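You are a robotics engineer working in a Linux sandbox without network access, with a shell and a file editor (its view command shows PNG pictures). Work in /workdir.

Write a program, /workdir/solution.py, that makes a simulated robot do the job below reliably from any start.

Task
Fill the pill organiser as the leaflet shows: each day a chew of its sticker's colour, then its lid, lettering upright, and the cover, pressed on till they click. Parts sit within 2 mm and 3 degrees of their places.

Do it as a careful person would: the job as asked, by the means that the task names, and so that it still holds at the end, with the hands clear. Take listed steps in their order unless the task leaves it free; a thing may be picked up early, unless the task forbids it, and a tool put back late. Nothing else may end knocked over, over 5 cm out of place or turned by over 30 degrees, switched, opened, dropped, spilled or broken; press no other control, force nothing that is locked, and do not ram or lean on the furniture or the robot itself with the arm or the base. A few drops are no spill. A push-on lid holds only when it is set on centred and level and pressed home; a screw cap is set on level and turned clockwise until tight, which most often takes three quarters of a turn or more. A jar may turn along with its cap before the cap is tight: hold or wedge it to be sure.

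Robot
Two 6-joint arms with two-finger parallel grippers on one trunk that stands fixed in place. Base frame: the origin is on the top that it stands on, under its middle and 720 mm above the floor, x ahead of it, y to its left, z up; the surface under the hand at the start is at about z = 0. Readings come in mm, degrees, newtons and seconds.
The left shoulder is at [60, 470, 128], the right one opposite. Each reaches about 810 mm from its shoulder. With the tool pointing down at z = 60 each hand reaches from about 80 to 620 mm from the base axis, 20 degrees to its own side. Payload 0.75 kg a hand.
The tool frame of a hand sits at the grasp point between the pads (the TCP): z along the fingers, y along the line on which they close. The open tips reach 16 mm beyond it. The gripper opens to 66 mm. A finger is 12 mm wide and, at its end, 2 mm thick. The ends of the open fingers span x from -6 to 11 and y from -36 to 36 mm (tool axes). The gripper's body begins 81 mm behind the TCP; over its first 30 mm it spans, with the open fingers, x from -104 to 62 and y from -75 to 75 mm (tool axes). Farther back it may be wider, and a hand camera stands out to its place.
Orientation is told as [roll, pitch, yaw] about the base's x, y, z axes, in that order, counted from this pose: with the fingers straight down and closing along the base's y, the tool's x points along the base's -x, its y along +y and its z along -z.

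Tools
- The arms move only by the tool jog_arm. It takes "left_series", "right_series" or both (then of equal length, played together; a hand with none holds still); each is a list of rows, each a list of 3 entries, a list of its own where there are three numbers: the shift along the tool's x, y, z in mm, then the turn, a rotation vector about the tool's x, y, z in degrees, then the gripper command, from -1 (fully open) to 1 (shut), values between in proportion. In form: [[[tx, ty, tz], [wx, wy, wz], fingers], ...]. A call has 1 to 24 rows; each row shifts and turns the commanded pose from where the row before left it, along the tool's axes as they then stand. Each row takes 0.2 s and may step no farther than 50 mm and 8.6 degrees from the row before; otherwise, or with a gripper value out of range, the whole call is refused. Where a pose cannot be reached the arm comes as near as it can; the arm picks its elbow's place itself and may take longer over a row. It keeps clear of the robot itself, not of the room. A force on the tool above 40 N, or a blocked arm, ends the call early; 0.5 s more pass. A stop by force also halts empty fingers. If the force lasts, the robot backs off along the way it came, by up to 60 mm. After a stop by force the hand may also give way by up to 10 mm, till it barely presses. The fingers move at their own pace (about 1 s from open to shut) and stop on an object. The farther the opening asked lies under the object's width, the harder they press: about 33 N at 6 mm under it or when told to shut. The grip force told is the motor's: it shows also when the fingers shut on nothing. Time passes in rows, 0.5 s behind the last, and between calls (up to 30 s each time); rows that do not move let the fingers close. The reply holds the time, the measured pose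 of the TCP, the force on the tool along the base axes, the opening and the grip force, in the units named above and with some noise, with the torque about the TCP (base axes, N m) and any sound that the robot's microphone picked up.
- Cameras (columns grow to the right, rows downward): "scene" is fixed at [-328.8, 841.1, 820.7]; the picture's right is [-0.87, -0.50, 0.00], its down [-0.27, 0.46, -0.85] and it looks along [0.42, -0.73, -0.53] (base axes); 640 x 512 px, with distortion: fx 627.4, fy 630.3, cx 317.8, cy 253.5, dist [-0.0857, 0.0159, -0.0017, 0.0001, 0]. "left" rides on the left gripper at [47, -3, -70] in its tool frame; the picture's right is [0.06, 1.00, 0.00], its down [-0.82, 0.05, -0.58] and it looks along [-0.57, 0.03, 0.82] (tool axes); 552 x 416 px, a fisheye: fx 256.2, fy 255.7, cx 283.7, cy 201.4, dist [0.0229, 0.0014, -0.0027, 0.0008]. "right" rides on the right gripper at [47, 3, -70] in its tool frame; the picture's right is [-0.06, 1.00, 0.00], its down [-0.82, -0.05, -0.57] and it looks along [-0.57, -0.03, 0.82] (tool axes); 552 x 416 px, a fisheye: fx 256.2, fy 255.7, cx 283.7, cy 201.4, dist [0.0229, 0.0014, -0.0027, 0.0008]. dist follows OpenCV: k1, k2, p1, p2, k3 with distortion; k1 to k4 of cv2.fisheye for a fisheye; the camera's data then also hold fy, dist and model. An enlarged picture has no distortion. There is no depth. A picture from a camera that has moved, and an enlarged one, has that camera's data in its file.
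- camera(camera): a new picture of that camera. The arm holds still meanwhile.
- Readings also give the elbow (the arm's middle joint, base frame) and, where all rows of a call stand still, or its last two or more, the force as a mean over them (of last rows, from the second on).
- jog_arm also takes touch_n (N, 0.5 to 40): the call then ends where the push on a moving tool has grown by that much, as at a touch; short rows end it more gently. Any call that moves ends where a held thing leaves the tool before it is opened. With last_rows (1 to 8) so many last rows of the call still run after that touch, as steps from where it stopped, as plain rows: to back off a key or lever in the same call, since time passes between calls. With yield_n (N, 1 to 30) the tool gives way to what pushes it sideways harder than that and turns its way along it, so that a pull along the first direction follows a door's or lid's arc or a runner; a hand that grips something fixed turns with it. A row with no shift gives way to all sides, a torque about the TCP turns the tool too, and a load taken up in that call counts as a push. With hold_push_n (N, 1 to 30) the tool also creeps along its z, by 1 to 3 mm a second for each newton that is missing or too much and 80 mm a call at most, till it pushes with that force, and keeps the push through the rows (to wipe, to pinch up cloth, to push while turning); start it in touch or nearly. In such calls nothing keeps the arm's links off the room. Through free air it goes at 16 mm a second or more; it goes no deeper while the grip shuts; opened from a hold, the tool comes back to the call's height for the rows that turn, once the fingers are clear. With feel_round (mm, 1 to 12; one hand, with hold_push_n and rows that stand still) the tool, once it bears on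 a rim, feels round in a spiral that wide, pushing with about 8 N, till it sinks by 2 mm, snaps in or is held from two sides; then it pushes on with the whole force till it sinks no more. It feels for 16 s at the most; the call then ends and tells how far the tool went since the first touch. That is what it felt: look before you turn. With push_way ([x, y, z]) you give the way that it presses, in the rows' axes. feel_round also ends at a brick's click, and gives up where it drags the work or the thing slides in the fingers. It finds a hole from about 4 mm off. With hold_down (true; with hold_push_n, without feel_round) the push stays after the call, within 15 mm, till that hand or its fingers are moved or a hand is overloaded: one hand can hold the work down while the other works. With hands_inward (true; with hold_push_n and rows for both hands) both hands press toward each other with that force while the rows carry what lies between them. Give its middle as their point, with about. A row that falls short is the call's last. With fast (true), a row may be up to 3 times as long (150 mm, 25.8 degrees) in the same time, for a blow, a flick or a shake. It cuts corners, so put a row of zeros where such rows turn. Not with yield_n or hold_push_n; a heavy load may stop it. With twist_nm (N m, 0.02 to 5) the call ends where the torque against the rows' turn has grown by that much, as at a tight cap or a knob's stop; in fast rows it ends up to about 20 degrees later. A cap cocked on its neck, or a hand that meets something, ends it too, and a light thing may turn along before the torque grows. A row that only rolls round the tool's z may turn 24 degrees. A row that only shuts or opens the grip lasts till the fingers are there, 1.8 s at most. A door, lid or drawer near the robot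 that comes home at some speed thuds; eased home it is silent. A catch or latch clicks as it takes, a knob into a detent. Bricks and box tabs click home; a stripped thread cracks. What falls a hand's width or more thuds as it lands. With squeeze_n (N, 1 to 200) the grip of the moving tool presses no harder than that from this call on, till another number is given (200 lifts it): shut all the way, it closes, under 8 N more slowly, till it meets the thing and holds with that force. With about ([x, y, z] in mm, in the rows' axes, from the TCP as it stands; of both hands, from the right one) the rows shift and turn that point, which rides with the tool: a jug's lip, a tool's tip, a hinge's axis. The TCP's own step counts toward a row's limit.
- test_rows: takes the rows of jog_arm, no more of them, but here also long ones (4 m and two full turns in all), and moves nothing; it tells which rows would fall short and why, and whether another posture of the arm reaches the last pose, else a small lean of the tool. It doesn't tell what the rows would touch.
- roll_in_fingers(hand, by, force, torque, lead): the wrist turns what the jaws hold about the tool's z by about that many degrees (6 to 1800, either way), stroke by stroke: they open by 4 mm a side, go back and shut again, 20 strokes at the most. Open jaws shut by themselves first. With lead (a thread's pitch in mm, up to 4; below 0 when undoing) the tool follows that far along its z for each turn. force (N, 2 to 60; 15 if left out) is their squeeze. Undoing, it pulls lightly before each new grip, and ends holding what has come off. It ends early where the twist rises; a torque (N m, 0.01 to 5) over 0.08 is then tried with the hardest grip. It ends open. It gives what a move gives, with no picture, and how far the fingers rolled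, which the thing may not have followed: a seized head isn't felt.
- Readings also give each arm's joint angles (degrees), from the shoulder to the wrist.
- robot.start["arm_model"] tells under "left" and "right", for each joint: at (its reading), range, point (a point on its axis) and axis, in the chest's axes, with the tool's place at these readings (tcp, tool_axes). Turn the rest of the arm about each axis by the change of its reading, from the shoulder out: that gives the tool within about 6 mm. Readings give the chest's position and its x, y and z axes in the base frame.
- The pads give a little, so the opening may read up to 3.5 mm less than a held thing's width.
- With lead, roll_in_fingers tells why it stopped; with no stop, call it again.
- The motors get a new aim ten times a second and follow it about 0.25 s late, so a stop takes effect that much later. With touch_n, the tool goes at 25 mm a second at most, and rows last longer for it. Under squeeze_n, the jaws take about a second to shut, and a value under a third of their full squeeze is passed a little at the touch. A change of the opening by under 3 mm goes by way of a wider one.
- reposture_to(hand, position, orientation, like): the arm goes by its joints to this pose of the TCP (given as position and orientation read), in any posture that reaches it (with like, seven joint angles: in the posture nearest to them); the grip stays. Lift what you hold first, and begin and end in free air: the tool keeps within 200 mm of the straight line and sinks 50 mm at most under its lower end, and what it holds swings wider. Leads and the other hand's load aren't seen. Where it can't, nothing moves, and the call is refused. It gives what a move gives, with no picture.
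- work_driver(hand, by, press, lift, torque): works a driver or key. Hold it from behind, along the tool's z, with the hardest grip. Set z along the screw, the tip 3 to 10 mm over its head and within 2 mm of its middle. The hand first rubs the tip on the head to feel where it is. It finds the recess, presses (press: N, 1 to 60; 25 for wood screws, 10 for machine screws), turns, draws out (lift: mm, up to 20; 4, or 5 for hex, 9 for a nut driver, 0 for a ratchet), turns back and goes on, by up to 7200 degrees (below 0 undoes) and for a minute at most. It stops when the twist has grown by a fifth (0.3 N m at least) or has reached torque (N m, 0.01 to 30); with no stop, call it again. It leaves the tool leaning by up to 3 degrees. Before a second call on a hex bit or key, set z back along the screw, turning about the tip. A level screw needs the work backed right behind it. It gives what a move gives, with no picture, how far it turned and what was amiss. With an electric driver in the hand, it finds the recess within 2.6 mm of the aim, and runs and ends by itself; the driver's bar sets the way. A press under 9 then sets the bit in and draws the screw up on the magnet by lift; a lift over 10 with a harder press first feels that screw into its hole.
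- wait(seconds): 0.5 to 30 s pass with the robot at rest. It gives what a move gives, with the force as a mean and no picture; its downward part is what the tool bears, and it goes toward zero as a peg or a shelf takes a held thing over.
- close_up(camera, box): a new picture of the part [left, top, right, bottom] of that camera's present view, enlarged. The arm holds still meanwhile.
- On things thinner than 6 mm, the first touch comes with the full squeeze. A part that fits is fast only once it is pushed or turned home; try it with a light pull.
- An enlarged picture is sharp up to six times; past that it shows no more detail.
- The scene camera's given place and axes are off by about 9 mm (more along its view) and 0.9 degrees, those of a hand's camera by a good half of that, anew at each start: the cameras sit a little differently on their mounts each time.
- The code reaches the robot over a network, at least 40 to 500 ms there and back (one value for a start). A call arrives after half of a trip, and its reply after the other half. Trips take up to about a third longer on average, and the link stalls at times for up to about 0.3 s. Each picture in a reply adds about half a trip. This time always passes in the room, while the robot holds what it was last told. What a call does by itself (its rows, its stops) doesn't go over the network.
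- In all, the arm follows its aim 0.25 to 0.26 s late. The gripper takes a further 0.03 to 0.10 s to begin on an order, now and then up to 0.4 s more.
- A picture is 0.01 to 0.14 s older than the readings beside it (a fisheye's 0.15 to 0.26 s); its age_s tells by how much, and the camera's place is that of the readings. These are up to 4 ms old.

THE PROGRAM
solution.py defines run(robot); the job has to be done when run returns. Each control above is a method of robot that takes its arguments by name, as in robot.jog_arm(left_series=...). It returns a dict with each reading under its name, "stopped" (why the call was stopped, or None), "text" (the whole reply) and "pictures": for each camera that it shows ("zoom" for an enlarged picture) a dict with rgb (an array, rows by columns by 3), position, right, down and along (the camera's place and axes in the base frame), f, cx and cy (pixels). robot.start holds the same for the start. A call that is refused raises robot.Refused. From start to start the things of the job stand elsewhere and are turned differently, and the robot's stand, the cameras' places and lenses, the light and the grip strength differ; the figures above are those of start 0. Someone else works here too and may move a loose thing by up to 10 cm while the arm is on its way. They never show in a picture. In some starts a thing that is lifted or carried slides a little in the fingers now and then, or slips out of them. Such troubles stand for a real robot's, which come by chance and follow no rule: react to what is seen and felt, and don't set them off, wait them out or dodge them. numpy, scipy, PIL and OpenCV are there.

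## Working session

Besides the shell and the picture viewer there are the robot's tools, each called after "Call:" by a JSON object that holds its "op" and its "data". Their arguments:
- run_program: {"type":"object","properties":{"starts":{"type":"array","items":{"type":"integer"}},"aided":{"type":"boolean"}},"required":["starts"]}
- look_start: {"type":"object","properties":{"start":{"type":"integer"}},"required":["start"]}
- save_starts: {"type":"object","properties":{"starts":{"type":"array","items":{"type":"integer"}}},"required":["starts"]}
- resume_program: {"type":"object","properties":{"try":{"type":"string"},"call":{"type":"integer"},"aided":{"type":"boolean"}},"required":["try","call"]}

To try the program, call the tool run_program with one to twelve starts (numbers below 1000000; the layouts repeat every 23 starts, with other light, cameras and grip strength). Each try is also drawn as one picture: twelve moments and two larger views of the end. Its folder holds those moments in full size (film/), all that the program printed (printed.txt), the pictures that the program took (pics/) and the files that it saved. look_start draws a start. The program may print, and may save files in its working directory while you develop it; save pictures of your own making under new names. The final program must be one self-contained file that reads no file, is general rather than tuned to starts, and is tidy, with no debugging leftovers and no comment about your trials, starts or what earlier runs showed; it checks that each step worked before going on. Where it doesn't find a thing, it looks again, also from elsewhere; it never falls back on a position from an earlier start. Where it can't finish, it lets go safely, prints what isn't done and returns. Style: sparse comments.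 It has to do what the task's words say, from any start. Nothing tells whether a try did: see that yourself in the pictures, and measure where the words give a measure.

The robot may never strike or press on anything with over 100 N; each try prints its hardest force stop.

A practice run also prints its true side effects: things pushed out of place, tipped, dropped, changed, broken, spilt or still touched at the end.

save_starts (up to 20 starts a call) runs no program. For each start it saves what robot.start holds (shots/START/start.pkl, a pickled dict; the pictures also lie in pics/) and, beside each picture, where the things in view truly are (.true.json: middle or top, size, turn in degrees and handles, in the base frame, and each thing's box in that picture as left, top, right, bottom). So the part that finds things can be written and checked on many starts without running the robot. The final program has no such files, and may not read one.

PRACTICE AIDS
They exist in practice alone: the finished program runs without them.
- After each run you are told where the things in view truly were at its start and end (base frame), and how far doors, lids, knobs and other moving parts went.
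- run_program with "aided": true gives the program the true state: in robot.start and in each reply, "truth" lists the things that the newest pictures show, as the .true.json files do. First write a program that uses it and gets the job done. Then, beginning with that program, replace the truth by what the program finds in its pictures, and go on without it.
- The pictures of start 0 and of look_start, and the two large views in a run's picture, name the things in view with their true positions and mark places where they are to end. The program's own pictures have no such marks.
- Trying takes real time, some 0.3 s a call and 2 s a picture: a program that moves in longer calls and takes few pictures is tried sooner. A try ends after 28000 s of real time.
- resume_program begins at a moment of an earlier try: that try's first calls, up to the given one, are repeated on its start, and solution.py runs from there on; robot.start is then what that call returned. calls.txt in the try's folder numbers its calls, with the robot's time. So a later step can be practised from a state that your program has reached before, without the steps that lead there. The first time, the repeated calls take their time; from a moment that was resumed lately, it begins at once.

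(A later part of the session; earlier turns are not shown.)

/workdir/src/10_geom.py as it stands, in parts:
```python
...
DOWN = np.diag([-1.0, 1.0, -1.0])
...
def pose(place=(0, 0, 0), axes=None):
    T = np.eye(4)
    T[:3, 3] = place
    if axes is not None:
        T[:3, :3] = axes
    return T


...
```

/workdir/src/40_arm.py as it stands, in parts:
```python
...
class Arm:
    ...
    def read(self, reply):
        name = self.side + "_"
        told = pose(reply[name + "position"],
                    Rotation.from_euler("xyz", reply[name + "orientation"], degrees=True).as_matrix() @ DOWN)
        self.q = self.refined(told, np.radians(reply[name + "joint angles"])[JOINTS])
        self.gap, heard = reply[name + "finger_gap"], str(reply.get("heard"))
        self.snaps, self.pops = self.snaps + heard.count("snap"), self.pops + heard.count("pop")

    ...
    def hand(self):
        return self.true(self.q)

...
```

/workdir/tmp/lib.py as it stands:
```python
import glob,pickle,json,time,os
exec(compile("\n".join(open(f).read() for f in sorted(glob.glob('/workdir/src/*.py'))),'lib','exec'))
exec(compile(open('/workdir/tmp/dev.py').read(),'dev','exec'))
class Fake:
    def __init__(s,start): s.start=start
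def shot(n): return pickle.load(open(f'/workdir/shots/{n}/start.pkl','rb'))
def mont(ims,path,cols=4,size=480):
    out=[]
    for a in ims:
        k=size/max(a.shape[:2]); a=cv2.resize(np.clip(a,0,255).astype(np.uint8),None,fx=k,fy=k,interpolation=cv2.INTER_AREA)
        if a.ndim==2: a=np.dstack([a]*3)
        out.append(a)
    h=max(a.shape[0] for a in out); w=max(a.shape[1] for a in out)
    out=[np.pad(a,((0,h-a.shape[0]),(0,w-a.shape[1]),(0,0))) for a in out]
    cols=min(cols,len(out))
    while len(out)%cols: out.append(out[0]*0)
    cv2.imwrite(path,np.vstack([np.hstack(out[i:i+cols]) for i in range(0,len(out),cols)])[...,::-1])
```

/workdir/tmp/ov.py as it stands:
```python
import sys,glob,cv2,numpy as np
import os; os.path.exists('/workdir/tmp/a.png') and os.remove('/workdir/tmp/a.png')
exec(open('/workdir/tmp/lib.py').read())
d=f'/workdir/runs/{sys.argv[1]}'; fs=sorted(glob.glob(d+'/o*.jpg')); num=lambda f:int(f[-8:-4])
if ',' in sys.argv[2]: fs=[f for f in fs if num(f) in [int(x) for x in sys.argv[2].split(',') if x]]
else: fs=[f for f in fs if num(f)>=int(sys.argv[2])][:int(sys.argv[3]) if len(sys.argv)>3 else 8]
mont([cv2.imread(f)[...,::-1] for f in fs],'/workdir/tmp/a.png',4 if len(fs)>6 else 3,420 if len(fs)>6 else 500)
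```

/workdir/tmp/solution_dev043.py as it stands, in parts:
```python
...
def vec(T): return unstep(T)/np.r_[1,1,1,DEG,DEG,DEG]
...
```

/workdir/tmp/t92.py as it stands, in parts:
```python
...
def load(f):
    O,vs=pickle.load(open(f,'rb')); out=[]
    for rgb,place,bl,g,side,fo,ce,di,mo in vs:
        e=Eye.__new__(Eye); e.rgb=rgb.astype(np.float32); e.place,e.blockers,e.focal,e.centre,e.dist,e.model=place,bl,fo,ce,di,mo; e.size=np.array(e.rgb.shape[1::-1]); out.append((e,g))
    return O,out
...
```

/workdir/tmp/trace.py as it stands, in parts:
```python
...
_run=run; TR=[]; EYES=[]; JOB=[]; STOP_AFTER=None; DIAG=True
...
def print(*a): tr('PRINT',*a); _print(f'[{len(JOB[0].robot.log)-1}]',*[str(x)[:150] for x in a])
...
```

```bash
cd /workdir && cat >> tmp/t96.py <<'E'
D=np.array([r['i'][:2]-r['on'][:2] for r in rows]); print('i-on pct x',np.percentile(D[:,0],[1,5,16,50,84,95,99]),'y',np.percentile(D[:,1],[1,5,16,50,84,95,99]))
Z=np.array([r['on'][2] for r in rows]); print('corr z',np.corrcoef(Z,D[:,0])[0,1],np.polyfit(Z,D[:,0],1))
R=np.hypot(*np.array([r['on'][:2] for r in rows]).T); print('on r',np.percentile(R,[25,50,75,90,99]))
for r in rows:
    if np.hypot(*(r['i'][:2]-r['on'][:2]))>1.1: print(r['f'][5:17],r['day'],r['col'],r['side'],r['n'],r['on'],r['i'])
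E
python3 tmp/t96.py 043 045 047 048 | sed -n '/i-on pct/,$p'
cat > tmp/t97.py <<'E'
exec(open('/workdir/tmp/lib.py').read())
exec(open('/workdir/tmp/trace.py').read())
import sys,re
flush=lambda:EYES.clear()
class Done(BaseException): pass
class Replay:
    Refused=KeyError
    def __init__(s,log,n): s.L=log[:n]; s.start=log[0][2]; s.log=[log[0]]
    def __getattr__(s,n):
        def f(**k):
            if len(s.log)>=len(s.L) or s.L[len(s.log)][0]!=n:
                if n=='jog_arm':
                    rows=k.get('left_series') or k['right_series']; print([(round(np.linalg.norm(r[0])),round(np.linalg.norm(r[1]),1)) for r in rows])
                    a=JOB[0].arm; print(np.degrees(a.q),np.degrees(a.lag),vec(a.hand@pose(axes=DOWN)),a.wall); print(np.degrees(PATH[-1][:4]))
                raise Done
            s.log.append(s.L[len(s.log)]); r=s.log[-1][2]; return {**r,'pictures':{c:{**p,'rgb':cv2.imdecode(p['rgb'],1)} for c,p in r['pictures'].items()}}
        return f
PATH=[]; _fo=Arm.follow
def fo(s,p): PATH.append(np.array(p)); _fo(s,p)
Arm.follow=fo; print=_print
R=Replay(pickle.load(open(f'runs/048_start82/log.pkl','rb')),283)
try: _run(R)
except (Done,KeyboardInterrupt): pass
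print(len(R.log))
E
python3 tmp/t97.py
```

```text
i-on pct x [-1.56 -1.   -0.4   0.    0.41  0.9   1.26] y [-1.09 -0.5  -0.2   0.    0.3   0.6   0.96]
corr z 0.40131240492020875 [ 0.36 -0.17]
on r [0.4  0.63 0.86 1.07 1.63]
043_start63/ 0 pink left 1 [-1.4 -1.   1.8 -0.   0.3  0.1] [ 0.1 -0.6  0.   0.   0.   0.3]
043_start63/ 1 brown left 1 [-1.5 -0.4  2.   0.2  1.   0.1] [-2.3 -1.6  0.   0.   0.   0.4]
043_start65/ 2 pink right 1 [ 0.2 -0.1  1.6  0.9  0.2 -0.3] [1.4 0.6 0.  0.  0.  0.6]
043_start65/ 5 pink right 1 [-0.  -0.4  0.9 -0.5  0.6 -0.1] [0.6 0.6 0.  0.  0.  0.2]
043_start68/ 1 brown left 1 [ 0.9  0.3  0.5  0.6 -0.2 -0.1] [ 1.  -1.3  0.   0.   0.  -1.2]
043_start68/ 1 brown left 2 [ 0.6  0.5  0.9  1.1 -0.3 -0.1] [-0.9  0.   0.   0.   0.   0.1]
043_start68/ 3 green left 1 [-0.1 -0.1  1.5  0.4  0.4 -0.2] [ 1.6  0.3  0.   0.   0.  -0.6]
043_start68/ 3 green left 2 [ 0.9  0.6 -0.9  1.5 -0.3 -0.1] [-0.3 -0.2  0.   0.   0.  -0.3]
043_start69/ 4 brown right 1 [ 0.2 -0.2 -0.1  0.2  1.2 -0.1] [-2.3  0.1  0.   0.   0.  -0.2]
045_start71/ 4 brown right 1 [-0.9  0.4  0.4  1.7  1.1 -0.2] [-2.5  0.   0.   0.   0.   2.8]
045_start71/ 6 green right 1 [-0.   0.4 -0.3  1.   0.  -0.2] [-1.7  0.2  0.   0.   0.   0.5]
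045_start73/ 0 pink left 1 [-1.2 -0.8  1.4  0.2  0.5  0.5] [-0.1 -0.5  0.   0.   0.   0.2]
045_start73/ 3 green right 1 [ 0.4 -0.8  0.2  0.8 -0.8 -0.1] [-0.8 -0.2  0.   0.   0.  -0.1]
045_start73/ 6 green right 1 [-0.4  0.3  2.1 -0.4  0.3 -0.2] [ 0.8  0.1  0.   0.   0.  -0.1]
045_start75/ 2 pink right 1 [ 0.4 -0.1  1.1  0.2  0.7 -0.3] [ 1.7 -1.   0.   0.   0.   0.2]
045_start76/ 1 brown right 1 [ 0.3  0.2 -0.9 -0.9 -0.7  0.2] [-0.9 -0.4  0.   0.   0.  -0.8]
045_start78/ 1 brown left 1 [-0.5 -0.4  2.   0.2  0.7 -0.1] [-1.3  0.8  0.   0.   0.   0.4]
045_start78/ 4 brown right 1 [ 0.4  0.1  0.6 -0.3 -0.8 -0.4] [-0.7  0.6  0.   0.   0.  -0.3]
045_start79/ 2 pink left 1 [ 0.6  0.2  0.9  0.5  0.2 -0. ] [-0.7  1.1  0.   0.   0.  -0.9]
045_start84/ 2 pink right 1 [-0.1 -0.3  2.   0.3 -0.2 -0.3] [-1.5 -0.4  0.   0.   0.   0.1]
045_start84/ 5 pink right 1 [ 0.8 -0.4  0.9 -1.1  0.7  0.8] [0.6 0.7 0.  0.  0.  0.4]
047_start85/ 2 pink left 1 [ 0.1  0.5  1.7  0.   0.2 -0.1] [ 1.2  0.4  0.   0.   0.  -0.3]
048_start91/ 3 green left 1 [ 0.7  1.5  1.5  2.9 -0.6  0.3] [ 1.1  0.3  0.   0.   0.  -0.5]
048_start94/ 0 pink left 1 [-1.1 -0.7  1.4  0.7 -0.2 -0.1] [ 0.1 -0.5  0.   0.   0.   0.3]
048_start94/ 1 brown left 1 [ 0.2  0.2 -0.2 -0.1 -0.6 -0.1] [-0.9  0.3  0.   0.   0.  -0. ]
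Trying again: the left arm was stopped: stopped in row 16 (left hand): the held thing left the tool; the commanded pose is now the measured one
[(16, np.float64(8.7)), (3, np.float64(6.9)), (3, np.float64(7.0)), (2, np.float64(7.0)), (2, np.float64(7.0)), (2, np.float64(7.0)), (2, np.float64(7.0)), (2, np.float64(7.0)), (2, np.float64(7.0)), (2, np.float64(7.0)), (2, np.float64(7.0)), (2, np.float64(7.0)), (2, np.float64(7.0)), (2, np.float64(7.0)), (2, np.float64(7.0)), (2, np.float64(7.0)), (2, np.float64(7.0)), (2, np.float64(7.0)), (2, np.float64(7.1)), (2, np.float64(7.1)), (20, np.float64(7.2)), (19, np.float64(7.8)), (1, np.float64(4.2)), (1, np.float64(1.9))]
[  56.8   22.1   89.7  -30.5   75.9 -128.6] [0.2 0.9 0.3 0.  0.1 0.1] [373.6 160.9  96.8 -24.5 -29.7 162.7] 572.0
[[  56.1   22.1   89.7  -29.4   75.7 -122.8]
 [  55.3   22.    89.6  -28.2   75.5 -116.9]
 [  54.6   22.    89.6  -27.    75.3 -111.1]
 [  53.9   21.9   89.6  -25.9   75.1 -105.2]]
283
```

```bash
cd /workdir && python3 tmp/ov.py 048_start93 644,647,649,663,665,667,699,701,703,735,737,739
```

```text
(no output)
```

View /workdir/tmp/a.png

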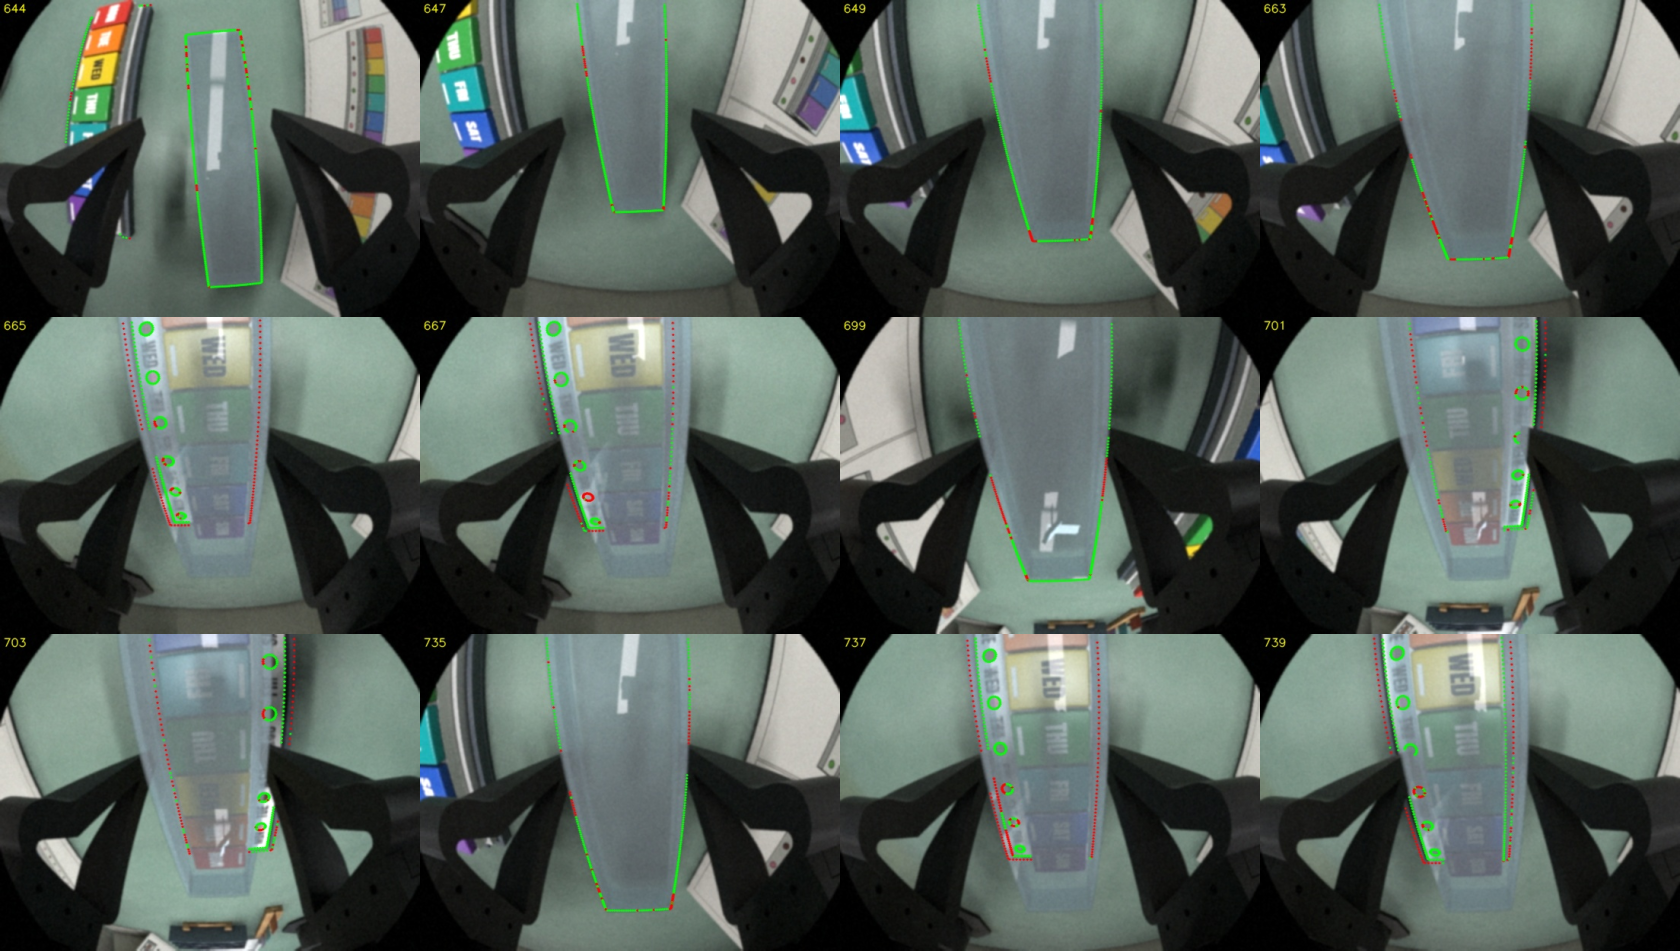

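```bash
cd /workdir && wc -l src/*.py && cat src/60_job.py
```

```text
    99 src/10_geom.py
   205 src/20_shapes.py
   181 src/30_eye.py
   244 src/35_find.py
   115 src/37_stray.py
   288 src/40_arm.py
    64 src/50_world.py
    67 src/55_table.py
   191 src/57_plan.py
   659 src/60_job.py
  2113 total
# ---------------------------------------------------------------- the job

# Where a hand looks from: x, y, z, yaw, pitch.
OUTLOOKS = {"right": [(330, -100, 200, 0, 10), (400, -200, 250, 90, 10), (300, -120, 150, 160, 0), (200, -130, 250, 90, 15),
                      (200, -250, 250, 90, 10), (440, -400, 270, 0, 10), (250, -450, 270, 0, 10)],
            "left": [(290, 20, 190, -10, 10), (370, 120, 240, -90, 10), (270, 10, 150, -160, 0), (170, 130, 260, -90, 15),
                     (210, 310, 260, -90, 10), (400, 280, 270, -20, 10)]}
SHIFTS = [(0, 0, 0, 0, 0), (-40, 0, 30, 35, 5), (30, 0, -20, -35, -5)]
# Heights of the fingertips.
HIGH, TRAVEL, HOVER, DEEPEST = 100, 72, 65, 17.8


def surroundings(organiser, seat):
    return apply(organiser @ pose((0, seat[1, 3], 17)), corners((42, 54), 18))


def upright(kind, found):
    return pose(apply(found, kind.pivot), levelled(found)[:3, :3]) @ pose(-kind.pivot)


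def near_seat(off, share):
    return np.less(apart(off, np.eye(4)), (2 * share, 3 * DEG * share)).all()


def to_floor(part, found, seat, camera):
    """A chew known to stand on the floor is slid there along the line of sight, and its print scaled to suit."""
    ray = apply(found, CHEW.pivot) - camera[:3, 3]
    further = -(inv(seat) @ found)[2, 3] / ray[2]
    part.lettering.scale *= 1 + further
    return pose(further * ray) @ found


class Job:
    def __init__(self, robot):
        self.robot, self.arms = robot, [Arm(robot, side) for side in OUTLOOKS]
        self.arm, self.out = self.arms[0], set(self.arms)
        self.reckoning = self.table = self.planner = None
        # The part in the fingers, and the one that has been touched and is not yet known to be well placed.
        self.held = self.astray = None
        self.steps = [(CHEW, day) for day in range(7)] + [(LID, day) for day in range(7)] + [(COVER, 3)]
        self.flaws, self.clicks_due = [], 0

    @property
    def organiser(self):
        return self.reckoning.organiser

    @property
    def clicks(self):
        """The clicks heard, less the pops of parts that came loose again."""
        return sum(arm.snaps - arm.pops for arm in self.arms)

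    def park(self, arm):
        arm.travel(outlook(300, 0.9 * arm.shoulder[1], 250, 0, 0), 130)
        self.out.discard(arm)

    def use(self, arm):
        for other in self.out - {arm}:
            self.park(other)
        self.arm, self.out = arm, {arm}

    # ------------------------------------------------------------ looking round

    def visit(self, arm, hand, height):
        self.use(arm)
        arm.opening = 66
        if free := arm.can_travel(hand, height):
            arm.travel(hand, height)
        return free

    def tour(self, shift):
        for arm in self.arms:
            for view in OUTLOOKS[arm.side]:
                if self.visit(arm, outlook(*np.add(view, shift)), 130):
                    eye = arm.look()
                    if not self.reckoning and arm.fingers_seen < 0.97:
                        arm.find_fingers(eye)
                    yield eye

    def survey(self):
        eyes = []
        for shift in SHIFTS:
            eyes += self.tour(shift)
            if found := first_sight(eyes):
                break
        else:
            raise Impasse("the organiser was not found")
        eye, fit = found
        self.reckoning = Reckoning(self.arms, eye.place @ fit.pose)
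        self.table = Table(self.reckoning)
        self.planner = Planner(self.arms, self.table)
        plan = apply(self.organiser, patch((-40, 40), (-130, 130), RIM))
        eyes.sort(key=lambda other: (other is not eye, other.arm is not eye.arm,
                                     -other.colours(plan)[1].mean() * sharpness(other, self.organiser)))
        near = [eye for eye in eyes if self.sight_organiser(eye) is not None]
        self.reckoning.rework()
        for arm in self.arms:
            arm.white = white_balance([eye for eye in near if eye.arm is arm], self.organiser)
        for eye in eyes:
            eye.rgb /= eye.arm.white
        self.take_stock(eyes)
        for arm in self.arms:
            arm.wall = side_wall(eyes, np.sign(arm.shoulder[1]))
        self.table.colours = [sticker_colour(near, self.organiser, day) for day in range(7)]

    def take_stock(self, eyes):
        for eye in eyes:
            eye.place = eye.arm.camera(eye.q)
            eye.blockers = np.vstack([eye.blockers, carried(inv(eye.place) @ self.organiser, ORGANISER, -0.5)])
            self.table.note(eye)
        for cover in spot_cover(eyes, self.organiser):
            self.table.merge(cover)

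    def find(self, kind, name):
        for shift in SHIFTS[1:] + SHIFTS[:1]:
            if not self.table.candidates(kind, name):
                self.take_stock(list(self.tour(shift)))
        return self.table.candidates(kind, name)

    def seated_lids(self, organiser, grow, without=None):
        return [carried(organiser @ inv(self.organiser) @ part.place, LID.solid, grow)
                for part in self.table.seated if part.kind is LID and part is not without]

    def sight_organiser(self, eye, guess=None, blockers=()):
        arm, pivot = eye.arm, np.array([0, 0, 20.0])
        doubt = self.reckoning.doubt(arm, eye.q, self.organiser, pivot)
        seen = inv(arm.camera(eye.q)) @ (self.organiser if guess is None else guess)
        options = {"pivot": pivot, "blockers": np.vstack([eye.blockers, *blockers, *self.seated_lids(seen, 1)])}
        reach = np.linalg.norm(doubt[:2])
        strip = Fit(eye, strip_edges, seen, 3 * doubt, min(30, 6 * reach), **options)
        fit = max((Fit(eye, organiser_edges, start, k * doubt, min(30, times * reach), **options)
                   for start, k, times in ((seen, 2, 3), (seen, 4, 6), (strip.pose, 3, 0.6))), key=lambda fit: fit.score)
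        if doubt[1] > 6:
            fit = slide_along(eye, fit, 2 * doubt)
        if fit.share < 0.55 or fit.count < (40 if reach < 6 else 250):
            return None
        if guess is None and not self.reckoning.learn(arm, eye.q, fit):
            return None
        eye.place = arm.camera(eye.q)
        return eye.place @ fit.pose

    def measure(self, eye, part, place, sigma, reach, blockers=None):
        kind, (inside, outside) = part.kind, part.colours(eye, place)
        tint = eye.haze(inside, outside) if kind is COVER else eye.tint(vivid(inside), dull(outside))
        if kind is COVER and not eye.colours(apply(place, COVER_ENDS))[1].all():
            # From one end alone, a shift along its length cannot be told from a slope.
            sigma = sigma * (0.05, 1, 1, 1, 1, 1)
        return Fit(eye, kind.edges, inv(eye.place) @ place, sigma, reach, kind.pivot, tint, blockers)

    def recognise(self, eye, part, place, sigma, reach, blockers=None):
        """The pose of a part that has been seen closely before: by its lettering, or else by its outline."""
        seen, likeness = part.lettering.match(eye, inv(eye.place) @ place, sigma, reach) if part.lettering else (None, 0)
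        if likeness > 0.7:
            return eye.place @ seen
        fit = self.measure(eye, part, place, sigma, reach, blockers)
        both_agree = likeness > 0.5 and fit.share > 0.3 and np.linalg.norm(apply(seen - fit.pose, fit.pivot)) < 1.2
        return eye.place @ fit.pose if fit.share > 0.45 or both_agree else None

    # ------------------------------------------------------------ picking up

    def still_there(self, part):
        kind, name, planned = part.kind, part.name, part.place
        part.weight = min(part.weight, 0.3)
        self.table.note(self.arm.look())
        return (part in self.table.parts and (part.kind, part.name) == (kind, name)
                and np.less(apart(part.place, planned), (10, 20 * DEG)).all())

    def cover_there(self, part):
        """Finds the cover from high enough to see all of it; true if it is about where it was thought to be."""
        arm, planned = self.arm, part.place
        hand = self.planner.overview(part)
        self.planner.shun(arm, hand, 1.5)
        if not self.visit(arm, hand, HIGH):
            return False
        eye = arm.look()
        self.sight_organiser(eye)
        fits = [self.measure(eye, part, guess.place, spread((15, 10, 2), (0.7, 0.7, 4)), 14)
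                for guess in [part] + spot_cover([eye], self.organiser)]
        fit = max(fits, key=lambda fit: (sum(cover_ends(eye, eye.place @ fit.pose)), fit.score))
        part.place = upright(COVER, eye.place @ fit.pose)
        if fit.share < 0.55 or not any(cover_ends(eye, part.place)):
            self.table.forget(part)
            return False
        return apart(part.place, planned)[0] < 15

    def locate(self, part, sigma, reach, learn=True):
        arm, kind = self.arm, part.kind
        eye = arm.look(None if kind is COVER else apply(part.place, corners(kind.half, kind.top, 16)))
        fit = self.measure(eye, part, part.place, sigma, reach)
        if kind is COVER:
            if fit.share < 0.55 or not max(cover_ends(eye, eye.place @ fit.pose), default=True):
                raise Trouble(f"the {part} is not where it was")
        else:
            inside, outside = part.colours(eye, eye.place @ fit.pose)
            if fit.share < 0.55 or abs(chroma(vivid(inside)) - chroma(dull(outside))) < 0.12:
                self.table.forget(part)
                raise Trouble(f"the {part} is not where it was")
            if learn:
                self.reckoning.learn(arm, eye.q, fit, loose=True)
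        part.place = upright(kind, arm.camera() @ fit.pose)
        part.lettering = Lettering(eye, kind, inv(arm.camera()) @ part.place) if kind is CHEW else None
        return eye

    def pick(self, part):
        arm, kind, grasp = self.arm, part.kind, part.hold.grasp
        eye = self.locate(part, spread((6, 6, 3), (1, 1, 6)), 9)
        if kind is LID and apart(turned := bar_side(eye, part.place), part.place)[1] > 1:
            part.place, part.bar_read = turned, True
            raise Trouble(f"the {part} lies the other way round")
        arm.travel(raised(part.place @ grasp, kind.depth + 8), HOVER)
        self.locate(part, spread((3, 3, 1.5), (0.6, 0.6, 3)), 4)
        arm.settle(raised(part.place @ grasp, kind.depth + 4), within=1.5)
        arm.move(raised(part.place @ grasp, 1))
        for again in (True, True, False):
            arm.settle(part.place @ grasp)
            if kind is CHEW:
                self.locate(part, spread((1.5, 1.5, 0.4), (0.3, 0.3, 2)), 3, learn=False)
            self.grip(part)
            x, y, z = (grasp @ part.grip)[:3, 3]
            if not again or np.linalg.norm((x / 2, y / 2, z)) < 0.2 * kind.depth + 0.3:
                return
            self.held = None
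            arm.fingers(part.hold.opening)

    def grip(self, part):
        arm, grasp = self.arm, part.hold.grasp
        self.table.forget(part)
        self.astray = part
        arm.fingers(0, part.kind.squeeze)
        if not self.gripping(part):
            raise Trouble(f"the {part} was missed")
        # The fingers centre the part and square it up.
        x, _, z, _, pitch, _ = unstep(pose(-TIP) @ inv(arm.hand) @ part.place @ grasp @ pose(TIP))
        part.grip, self.held = pose(TIP) @ step([x, 0, z, 0, pitch, 0]) @ pose(-TIP) @ inv(grasp), part

    def gripping(self, part):
        return self.arm.opening == 0 and -4.5 < self.arm.gap - part.hold.width < 2.5

    def check_grip(self, eye):
        arm, part = self.arm, self.held
        thought = arm.hand @ part.grip
        loose = spread((0.8, 2, 2), (3, 1, 1)) if part.hold.across else spread((2, 0.8, 2), (1, 3, 1))
        found = self.recognise(eye, part, thought, spread(0.4, 0.7) if part.lettering else loose, 5)
        if found is not None and part.lettering and np.linalg.norm((found - thought)[:3, 3]) > 1:
            found = self.recognise(eye, part, thought, loose, 5)
        if found is None or not self.gripping(part):
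            raise Trouble(f"the {part} has shifted in the fingers")
        part.grip = inv(arm.hand) @ found

    # ------------------------------------------------------------ putting down

    def carry(self, place, above):
        arm, part = self.arm, self.held
        arm.travel(raised(place, above) @ inv(part.grip), HIGH if part.kind is COVER else TRAVEL)
        if not self.gripping(part):
            raise Trouble(f"the {part} slipped out")

    def sight(self, seat, organiser=None):
        """Compares the held part with the organiser in one picture; gives the organiser's pose."""
        arm, part = self.arm, self.held
        kind, near = part.kind, self.organiser if organiser is None else organiser
        if kind is COVER:
            eye, held = arm.look(), []
        else:
            eye = arm.look(np.vstack([apply(arm.hand @ part.grip, corners(kind.half, kind.top, 5)), surroundings(near, seat)]))
            self.check_grip(eye)
            held = [carried(inv(eye.place) @ arm.hand @ part.grip, kind.solid, 1)]
        organiser = self.sight_organiser(eye, organiser, held)
        if organiser is None:
            raise Trouble("the organiser is not seen well enough")
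        return organiser

    def steer(self, place, above, within, tries=14):
        grip = self.held.grip
        slack = (0.5, 40, 90) if self.held.kind is COVER else (0.5 if above else 1, 10, 25)
        self.arm.settle(raised(place, above) @ inv(grip), grip[:3, 3], within, slack, tries)

    def let_go(self, opening):
        self.arm.fingers(opening)
        self.held = None
        self.arm.lift(HOVER)

    def put_down(self, place):
        arm, part = self.arm, self.held
        arm.travel(raised(place, 8) @ inv(part.grip), HIGH if part.kind is COVER else TRAVEL)
        if arm.gap < 5:
            raise Trouble(f"the {part} slipped out")
        with contextlib.suppress(Stop):
            self.steer(place, 2, 2, 4)
            self.steer(place, 0, 1.0, 3)
        part.place = arm.hand @ part.grip
        self.let_go(arm.gap + 11)

    def set_aside(self):
        part = self.held
        if part.kind is COVER:
            self.put_down(part.place)
            return self.stands(part)
        rests = self.planner.landings(part, self.arm, part.grip)
        rest = next((rest for rest in rests if self.reaches(rest @ inv(part.grip))), None)
        if rest is None:
            raise Trouble(f"there is no room to put the {part} down")
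        self.put_down(rest)

    def stands(self, part):
        part.place, part.weight = flat(*part.place[:2, 3], 0, heading(part.place)), 1.0
        self.table.parts.append(part)
        self.astray = None

    def seated(self, part, seat):
        part.place = self.organiser @ seat
        self.table.seated.append(part)
        self.held = self.astray = None
< truncated lines 325-336 >
...organiser @ seat, spread((3, 3, 0.2), (0.4, 0.4, 4)), reach, blockers)
        if found is None:
            raise Trouble(f"the {part} is not seen in its place")
        if part.kind is CHEW:
            found = to_floor(part, found, organiser @ seat, eye.place)
        off = inv(organiser @ seat) @ found
        return organiser, flat(*apply(off, part.kind.pivot)[:2], 0, heading(off))

    # ------------------------------------------------------------ chews

    def tip_height(self, organiser):
        return apply(inv(organiser) @ self.arm.hand, TIP)[2]

    def touch_down(self, seat, organiser):
        arm, part, heights = self.arm, self.held, [np.inf]
        for _ in range(3):
            self.steer(organiser @ seat, 0, 0.8, 1)
            organiser = self.sight(seat, organiser)
            heights.append((inv(organiser @ seat) @ arm.hand @ part.grip)[2, 3])
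            blocked = heights[-2] - 0.4 < heights[-1] < 2.5
            if heights[-1] < 0 or blocked:
                part.grip = inv(arm.hand) @ to_floor(part, arm.hand @ part.grip, organiser @ seat, arm.camera())
            if heights[-1] < 1 or blocked:
                break
        return organiser

    def set_chew(self, seat, organiser):
        """Even a short fall makes a chew bounce, but fingers that open too deep in the cell jam in its rim."""
        arm, part = self.arm, self.held
        for _ in range(4):
            self.steer(organiser @ seat, 2.5, 0.7, 8)
            organiser = self.touch_down(seat, organiser)
            off, tips = inv(organiser @ seat) @ arm.hand @ part.grip, self.tip_height(organiser)
            if near_seat(off, 0.55) and off[2, 3] < 1.5 or tips < DEEPEST:
                break
        if tips < DEEPEST:
            self.steer(organiser @ seat, off[2, 3] + DEEPEST + 1 - tips, 0.7)
        arm.fingers(arm.gap + 3.2)
        if arm.gap < arm.opening - 1.1:
            arm.fingers(arm.gap - 0.5)
        self.held = None

    def reach_in(self, part, seat, organiser, off, lean):
        """Brings the open fingers round a chew in its cell. They lean toward the cell's middle, to clear the rim."""
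        arm, depth = self.arm, CHEW_TOP - CHEW.depth

        def hand(above):
            side = off[1, 3]
            tips = pose((0, -np.clip(side / 8, -0.5, 0.5), depth + above), turn((np.clip(side * lean, -0.24, 0.24), 0, 0)))
            return organiser @ seat @ off @ tips @ pose((0, 0, -depth)) @ part.hold.grasp

        arm.opening = part.hold.width + 3.2
        arm.move(hand(10), 8)
        organiser, off = self.inspect(part, seat)
        arm.settle(hand(6), within=0.6)
        arm.settle(hand(2.5), within=0.8, tries=3)
        arm.settle(hand(0), within=0.8, tries=3)
        return organiser, off

    def seat_chew(self, seat):
        """True if the chew ends in the middle of its cell."""
        arm, part, shallowest = self.arm, self.held, FLOOR + CHEW_TOP - 2
        self.carry(self.organiser @ seat, RIM - FLOOR + 7)
        organiser = self.sight(seat)
        arm.move(raised(organiser @ seat, 7) @ inv(part.grip), 7)
        self.set_chew(seat, self.sight(seat, organiser))
        for share, lean in zip(np.linspace(0.6, 0.92, 9), itertools.cycle((0.05, 0.035, 0.07))):
            organiser, off = self.inspect(part, seat)
            if near_seat(off, share) or self.tip_height(organiser) > shallowest:
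                arm.lift(HOVER)
                organiser, off = self.inspect(part, seat)
                if near_seat(off, max(share, 0.8)):
                    return True
                organiser, off = self.reach_in(part, seat, organiser, off, lean)
            if self.tip_height(organiser) < shallowest:
                part.place = organiser @ seat @ off
                self.grip(part)
                self.set_chew(seat, organiser)
        arm.lift(HOVER)
        return near_seat(self.inspect(part, seat)[1], 1)

    # ------------------------------------------------------------ lids and cover

    def snap_on(self, place, way, stride, force):
        """Lowers the held part by way of these offsets and presses it, feeling round on a rim. True if it clicks."""
        arm, grip, clicks, snaps, path = self.arm, self.held.grip, self.clicks, self.arm.snaps, [self.arm.q]
        for offset in way:
            path += arm.straight(path[-1], place @ pose(offset) @ inv(grip), stride)
        with contextlib.suppress(Stop):
            arm.follow(path[1:])
        if self.clicks == clicks and self.gripping(self.held):
            arm.press(force, feel_round=3)
        # A click that comes with a pop may be another lid's, so then the height decides.
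        return self.clicks > clicks or (arm.snaps > snaps and (inv(place) @ arm.hand @ grip)[2, 3] < 2.5)

    def snapped(self, seat):
        part = self.held
        self.clicks_due += 1
        self.seated(part, seat)
        self.let_go(part.hold.opening)

    def seat_lid(self, seat):
        """The aim is a little away from the last lid, which pops loose if it is bumped."""
        arm, part, organiser = self.arm, self.held, None
        self.carry(self.organiser @ seat, PLUG + 7)
        for _ in range(3):
            organiser = self.sight(seat, organiser)
            place = organiser @ pose((0, -0.4, 0)) @ seat
            arm.move(raised(place, PLUG + 2.5) @ inv(part.grip), 8)
            self.steer(place, PLUG + 2, 0.9)
            if self.snap_on(place, [(0, 0, 1.5)], 3, 15):
                return self.snapped(seat)
            arm.move(raised(place, PLUG + 7) @ inv(part.grip), 8)
        raise Trouble(f"the {part} did not click")

    def seat_cover(self, seat):
        """One end goes on first, with room to spare. Drawn back till that end bears, the other one clears the rim."""
        arm, part, lids, rim = self.arm, self.held, LID.rest + LID_TOP - SHOULDER, RIM - SHOULDER
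        arm.move(raised(arm.hand, 12))
        self.check_grip(arm.look())
        self.carry(self.organiser @ seat, lids + 12)
        organiser = self.sight(seat)
        arm.move(raised(organiser @ seat, lids + 6) @ inv(part.grip), 8)
        place = self.sight(seat, organiser) @ seat
        out = np.sign((place[:3, 3] - arm.shoulder) @ place[:3, 0])
        self.steer(place, lids + 4, 0.9)
        self.steer(place @ pose((1.2 * out, 0, 0)), rim + 4, 1.1, 4)
        way = [(along * out, 0, above) for along, above in ((1.2, rim / 2), (-3.8, rim / 2), (-3.8, 2), (-1, 1.5))]
        if not self.snap_on(place, way, 1.5, 20):
            raise Trouble(f"the {part} did not click")
        self.snapped(seat)
        if self.clicks < self.clicks_due:
            self.flaws.append("a lid popped under the cover")

    def push_home(self, part):
        """Presses a lid on again with shut fingers. One that has come out of its place is put on anew."""
        arm, day = part.hold.arm, DAYS.index(part.name)
        seat, tips = LID.seat(day), raised(part.hold.grasp, LID.depth + 4)
        self.use(arm)
        arm.opening = part.hold.opening
        arm.travel(raised(self.organiser @ seat @ tips, 15), TRAVEL)
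        if self.lid_sits(part, seat):
            arm.fingers(0)
            arm.move(self.organiser @ seat @ tips, 8)
            arm.settle(self.organiser @ seat @ tips, within=1.2)
            arm.press(15)
            arm.lift(HOVER)
        else:
            self.table.seated.remove(part)
            self.steps.insert(0, (LID, day))
            self.astray, self.clicks_due = part, self.clicks_due - 1

    def answer_pop(self):
        """Goes over the lids, the latest first, till the one that popped has clicked again."""
        for part in [part for part in self.table.seated[::-1] if part.kind is LID]:
            self.push_home(part)
            if self.clicks >= self.clicks_due:
                return
        self.clicks_due = self.clicks
        self.flaws.append("a lid that popped was not heard to click again")

    def lid_sits(self, part, seat):
        for height in (HOVER, HOVER + 15):
            self.arm.lift(height)
            with contextlib.suppress(Trouble):
                if near_seat(self.inspect(part, seat)[1], 1):
                    return True
        return False

    # ------------------------------------------------------------ fallen parts

    def wide_looks(self, places):
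        for place in places:
            arm, hands = self.planner.viewpoints(np.r_[place[:2, 3], 70])
            yield from (arm.look() for hand in hands if self.visit(arm, hand, 130))
        yield from self.tour(SHIFTS[0])

    def examine(self, part, spot):
        (arm, hands), eyes = self.planner.viewpoints(spot), []
        for hand in hands:
            if self.visit(arm, hand, HIGH):
                eyes.append(arm.look(spot + corners((40, 40), 15)))
                self.sight_organiser(eyes[-1])
        for eye in eyes:
            eye.place = arm.camera(eye.q)
        place = lying_pose(part, eyes, self.table.twins(part), self.table.solids(organiser=WALLS))
        if place is not None and part.kind is LID:
            return bar_side(max(eyes, key=lambda eye: unit(inv(place) @ eye.place[:, 3])[2]), place)
        return place

    def search(self, part):
        tried = []
        for eye in self.wide_looks([self.arm.hand, part.place]):
            for spot in stray_spots(eye, part, self.table.twins(part), self.organiser)[:2]:
                if sum(np.linalg.norm(spot - other) < 25 for other in tried) < 2:
                    tried.append(spot)
                    if (place := self.examine(part, spot)) is not None:
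                        return place
        return None

    def close_in(self, part):
        kind, middle = part.kind, apply(part.place, part.kind.middle)
        view = Silhouette(self.arm.look(apply(part.place, vertices(kind.solid, -14))), part, self.table.twins(part))
        if not view.found:
            raise Trouble(f"the {part} is not where it was")
        part.place, _ = match_silhouettes(kind, [view], self.table.solids(organiser=WALLS), part.place[None, :3, :3],
                                          middle, np.repeat((30, 3e4), 3))

    def rescue(self, part):
        """One move toward getting a stray part to stand on the table again. False if it is not found."""
        place = None if part.kind is COVER else self.search(part)
        if place is None:
            self.astray = None
            return False
        part.place = place
        if place[2, 2] > np.cos(9 * DEG) and place[2, 3] < 4:
            self.stands(part)
            return True
        self.astray, part.hold = part, self.planner.righting(part)
        arm, grasp = part.hold.arm, part.hold.grasp
        self.use(arm)
        self.planner.shun(arm, place @ grasp, 3)
        if self.reaches(place @ grasp):
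            arm.opening = part.hold.opening
            arm.travel(place @ grasp @ pose((0, 0, -25)), TRAVEL + 15)
            self.close_in(part)
            arm.settle(part.place @ grasp @ pose((0, 0, -16)), within=0.8)
            arm.move(part.place @ grasp @ pose((0, 0, -1)), 5)
            arm.settle(part.place @ grasp, tries=4)
            self.grip(part)
            self.set_aside()
        return True

    # ------------------------------------------------------------ the steps

    def reaches(self, hand):
        clear = self.arm.can_travel(hand, TRAVEL)
        if not clear:
            self.planner.shun(self.arm, hand, 20)
        return clear

    def attempt(self, kind, day):
        name = {CHEW: self.table.colours[day], LID: DAYS[day], COVER: "clear"}[kind]
        if not (parts := self.find(kind, name)):
            if not self.rescue(Part(kind, name, self.organiser)):
                raise Impasse(f"no {name} {kind.name} was found")
            return
        part, part.hold, part.place, goal = self.planner.plan(parts, self.organiser @ kind.seat(day))
        arm, grasp, seat = part.hold.arm, part.hold.grasp, inv(self.organiser) @ goal
        self.use(arm)
        if not self.reaches(part.place @ grasp):
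            return
        arm.opening = part.hold.opening
        if kind is COVER and not self.cover_there(part):
            return
        try:
            arm.travel(part.place @ grasp, TRAVEL, descend=False)
            if kind is not COVER and not self.still_there(part) or not self.reaches(goal @ grasp):
                return
            self.planner.shun(arm, part.place @ grasp, 2)
            self.pick(part)
        except Stop:
            self.planner.shun(arm, part.place @ grasp, 20)
            raise
        if goal[2, 3] == 0:
            self.put_down(goal)
            self.stands(part)
        elif kind is CHEW:
            if not self.seat_chew(seat):
                self.flaws.append(f"{DAYS[day]}'s chew is off the middle of its cell")
            self.seated(part, seat)
        elif kind is LID:
            self.seat_lid(seat)
            if not self.lid_sits(part, seat):
                self.flaws.append(f"{DAYS[day]}'s lid clicked, but was not seen in its place")
        else:
            self.seat_cover(seat)

    def release(self):
        arm = self.arm
        if arm.opening == 0 and self.held and arm.gap > 5:
            self.set_aside()
        elif arm.opening == 0:
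            self.let_go(arm.gap + 3.2)
        arm.lift(HOVER)
        self.held, arm.opening = None, 66
        arm.lift(110)

    def recover(self):
        self.release()
        if self.table and not self.astray:
            self.table.note(self.arm.look())

    def work(self):
        effort, upset = collections.Counter(), False
        while self.steps:
            kind, day = self.steps[0]
            effort[kind, day] += 4 if upset else 1
            if effort[kind, day] > 50:
                raise Impasse(f"the {kind.name} could not be put in its place")
            try:
                if upset:
                    self.recover()
                upset = False
                if not self.table:
                    self.survey()
                elif self.astray:
                    self.rescue(self.astray)
                elif self.clicks < self.clicks_due:
                    self.answer_pop()
                else:
                    self.attempt(kind, day)
            except (Trouble, ValueError, cv2.error) as trouble:
                print("Trying again:", trouble)
                upset = True

    def withdraw(self):
        for _ in range(3):
            with contextlib.suppress(Trouble):
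                self.release()
                for arm in list(self.out):
                    self.park(arm)
                return

    def undone(self):
        return self.flaws + ["the cover" if kind is COVER else f"{DAYS[day]}'s {kind.name}" for kind, day in self.steps]


def run(robot):
    job = Job(robot)
    try:
        job.work()
    except Exception as reason:
        print("Stopped:", reason)
    job.withdraw()
    print("Not done: " + "; ".join(job.undone()) if job.undone() else "The organiser is filled and closed.")
```

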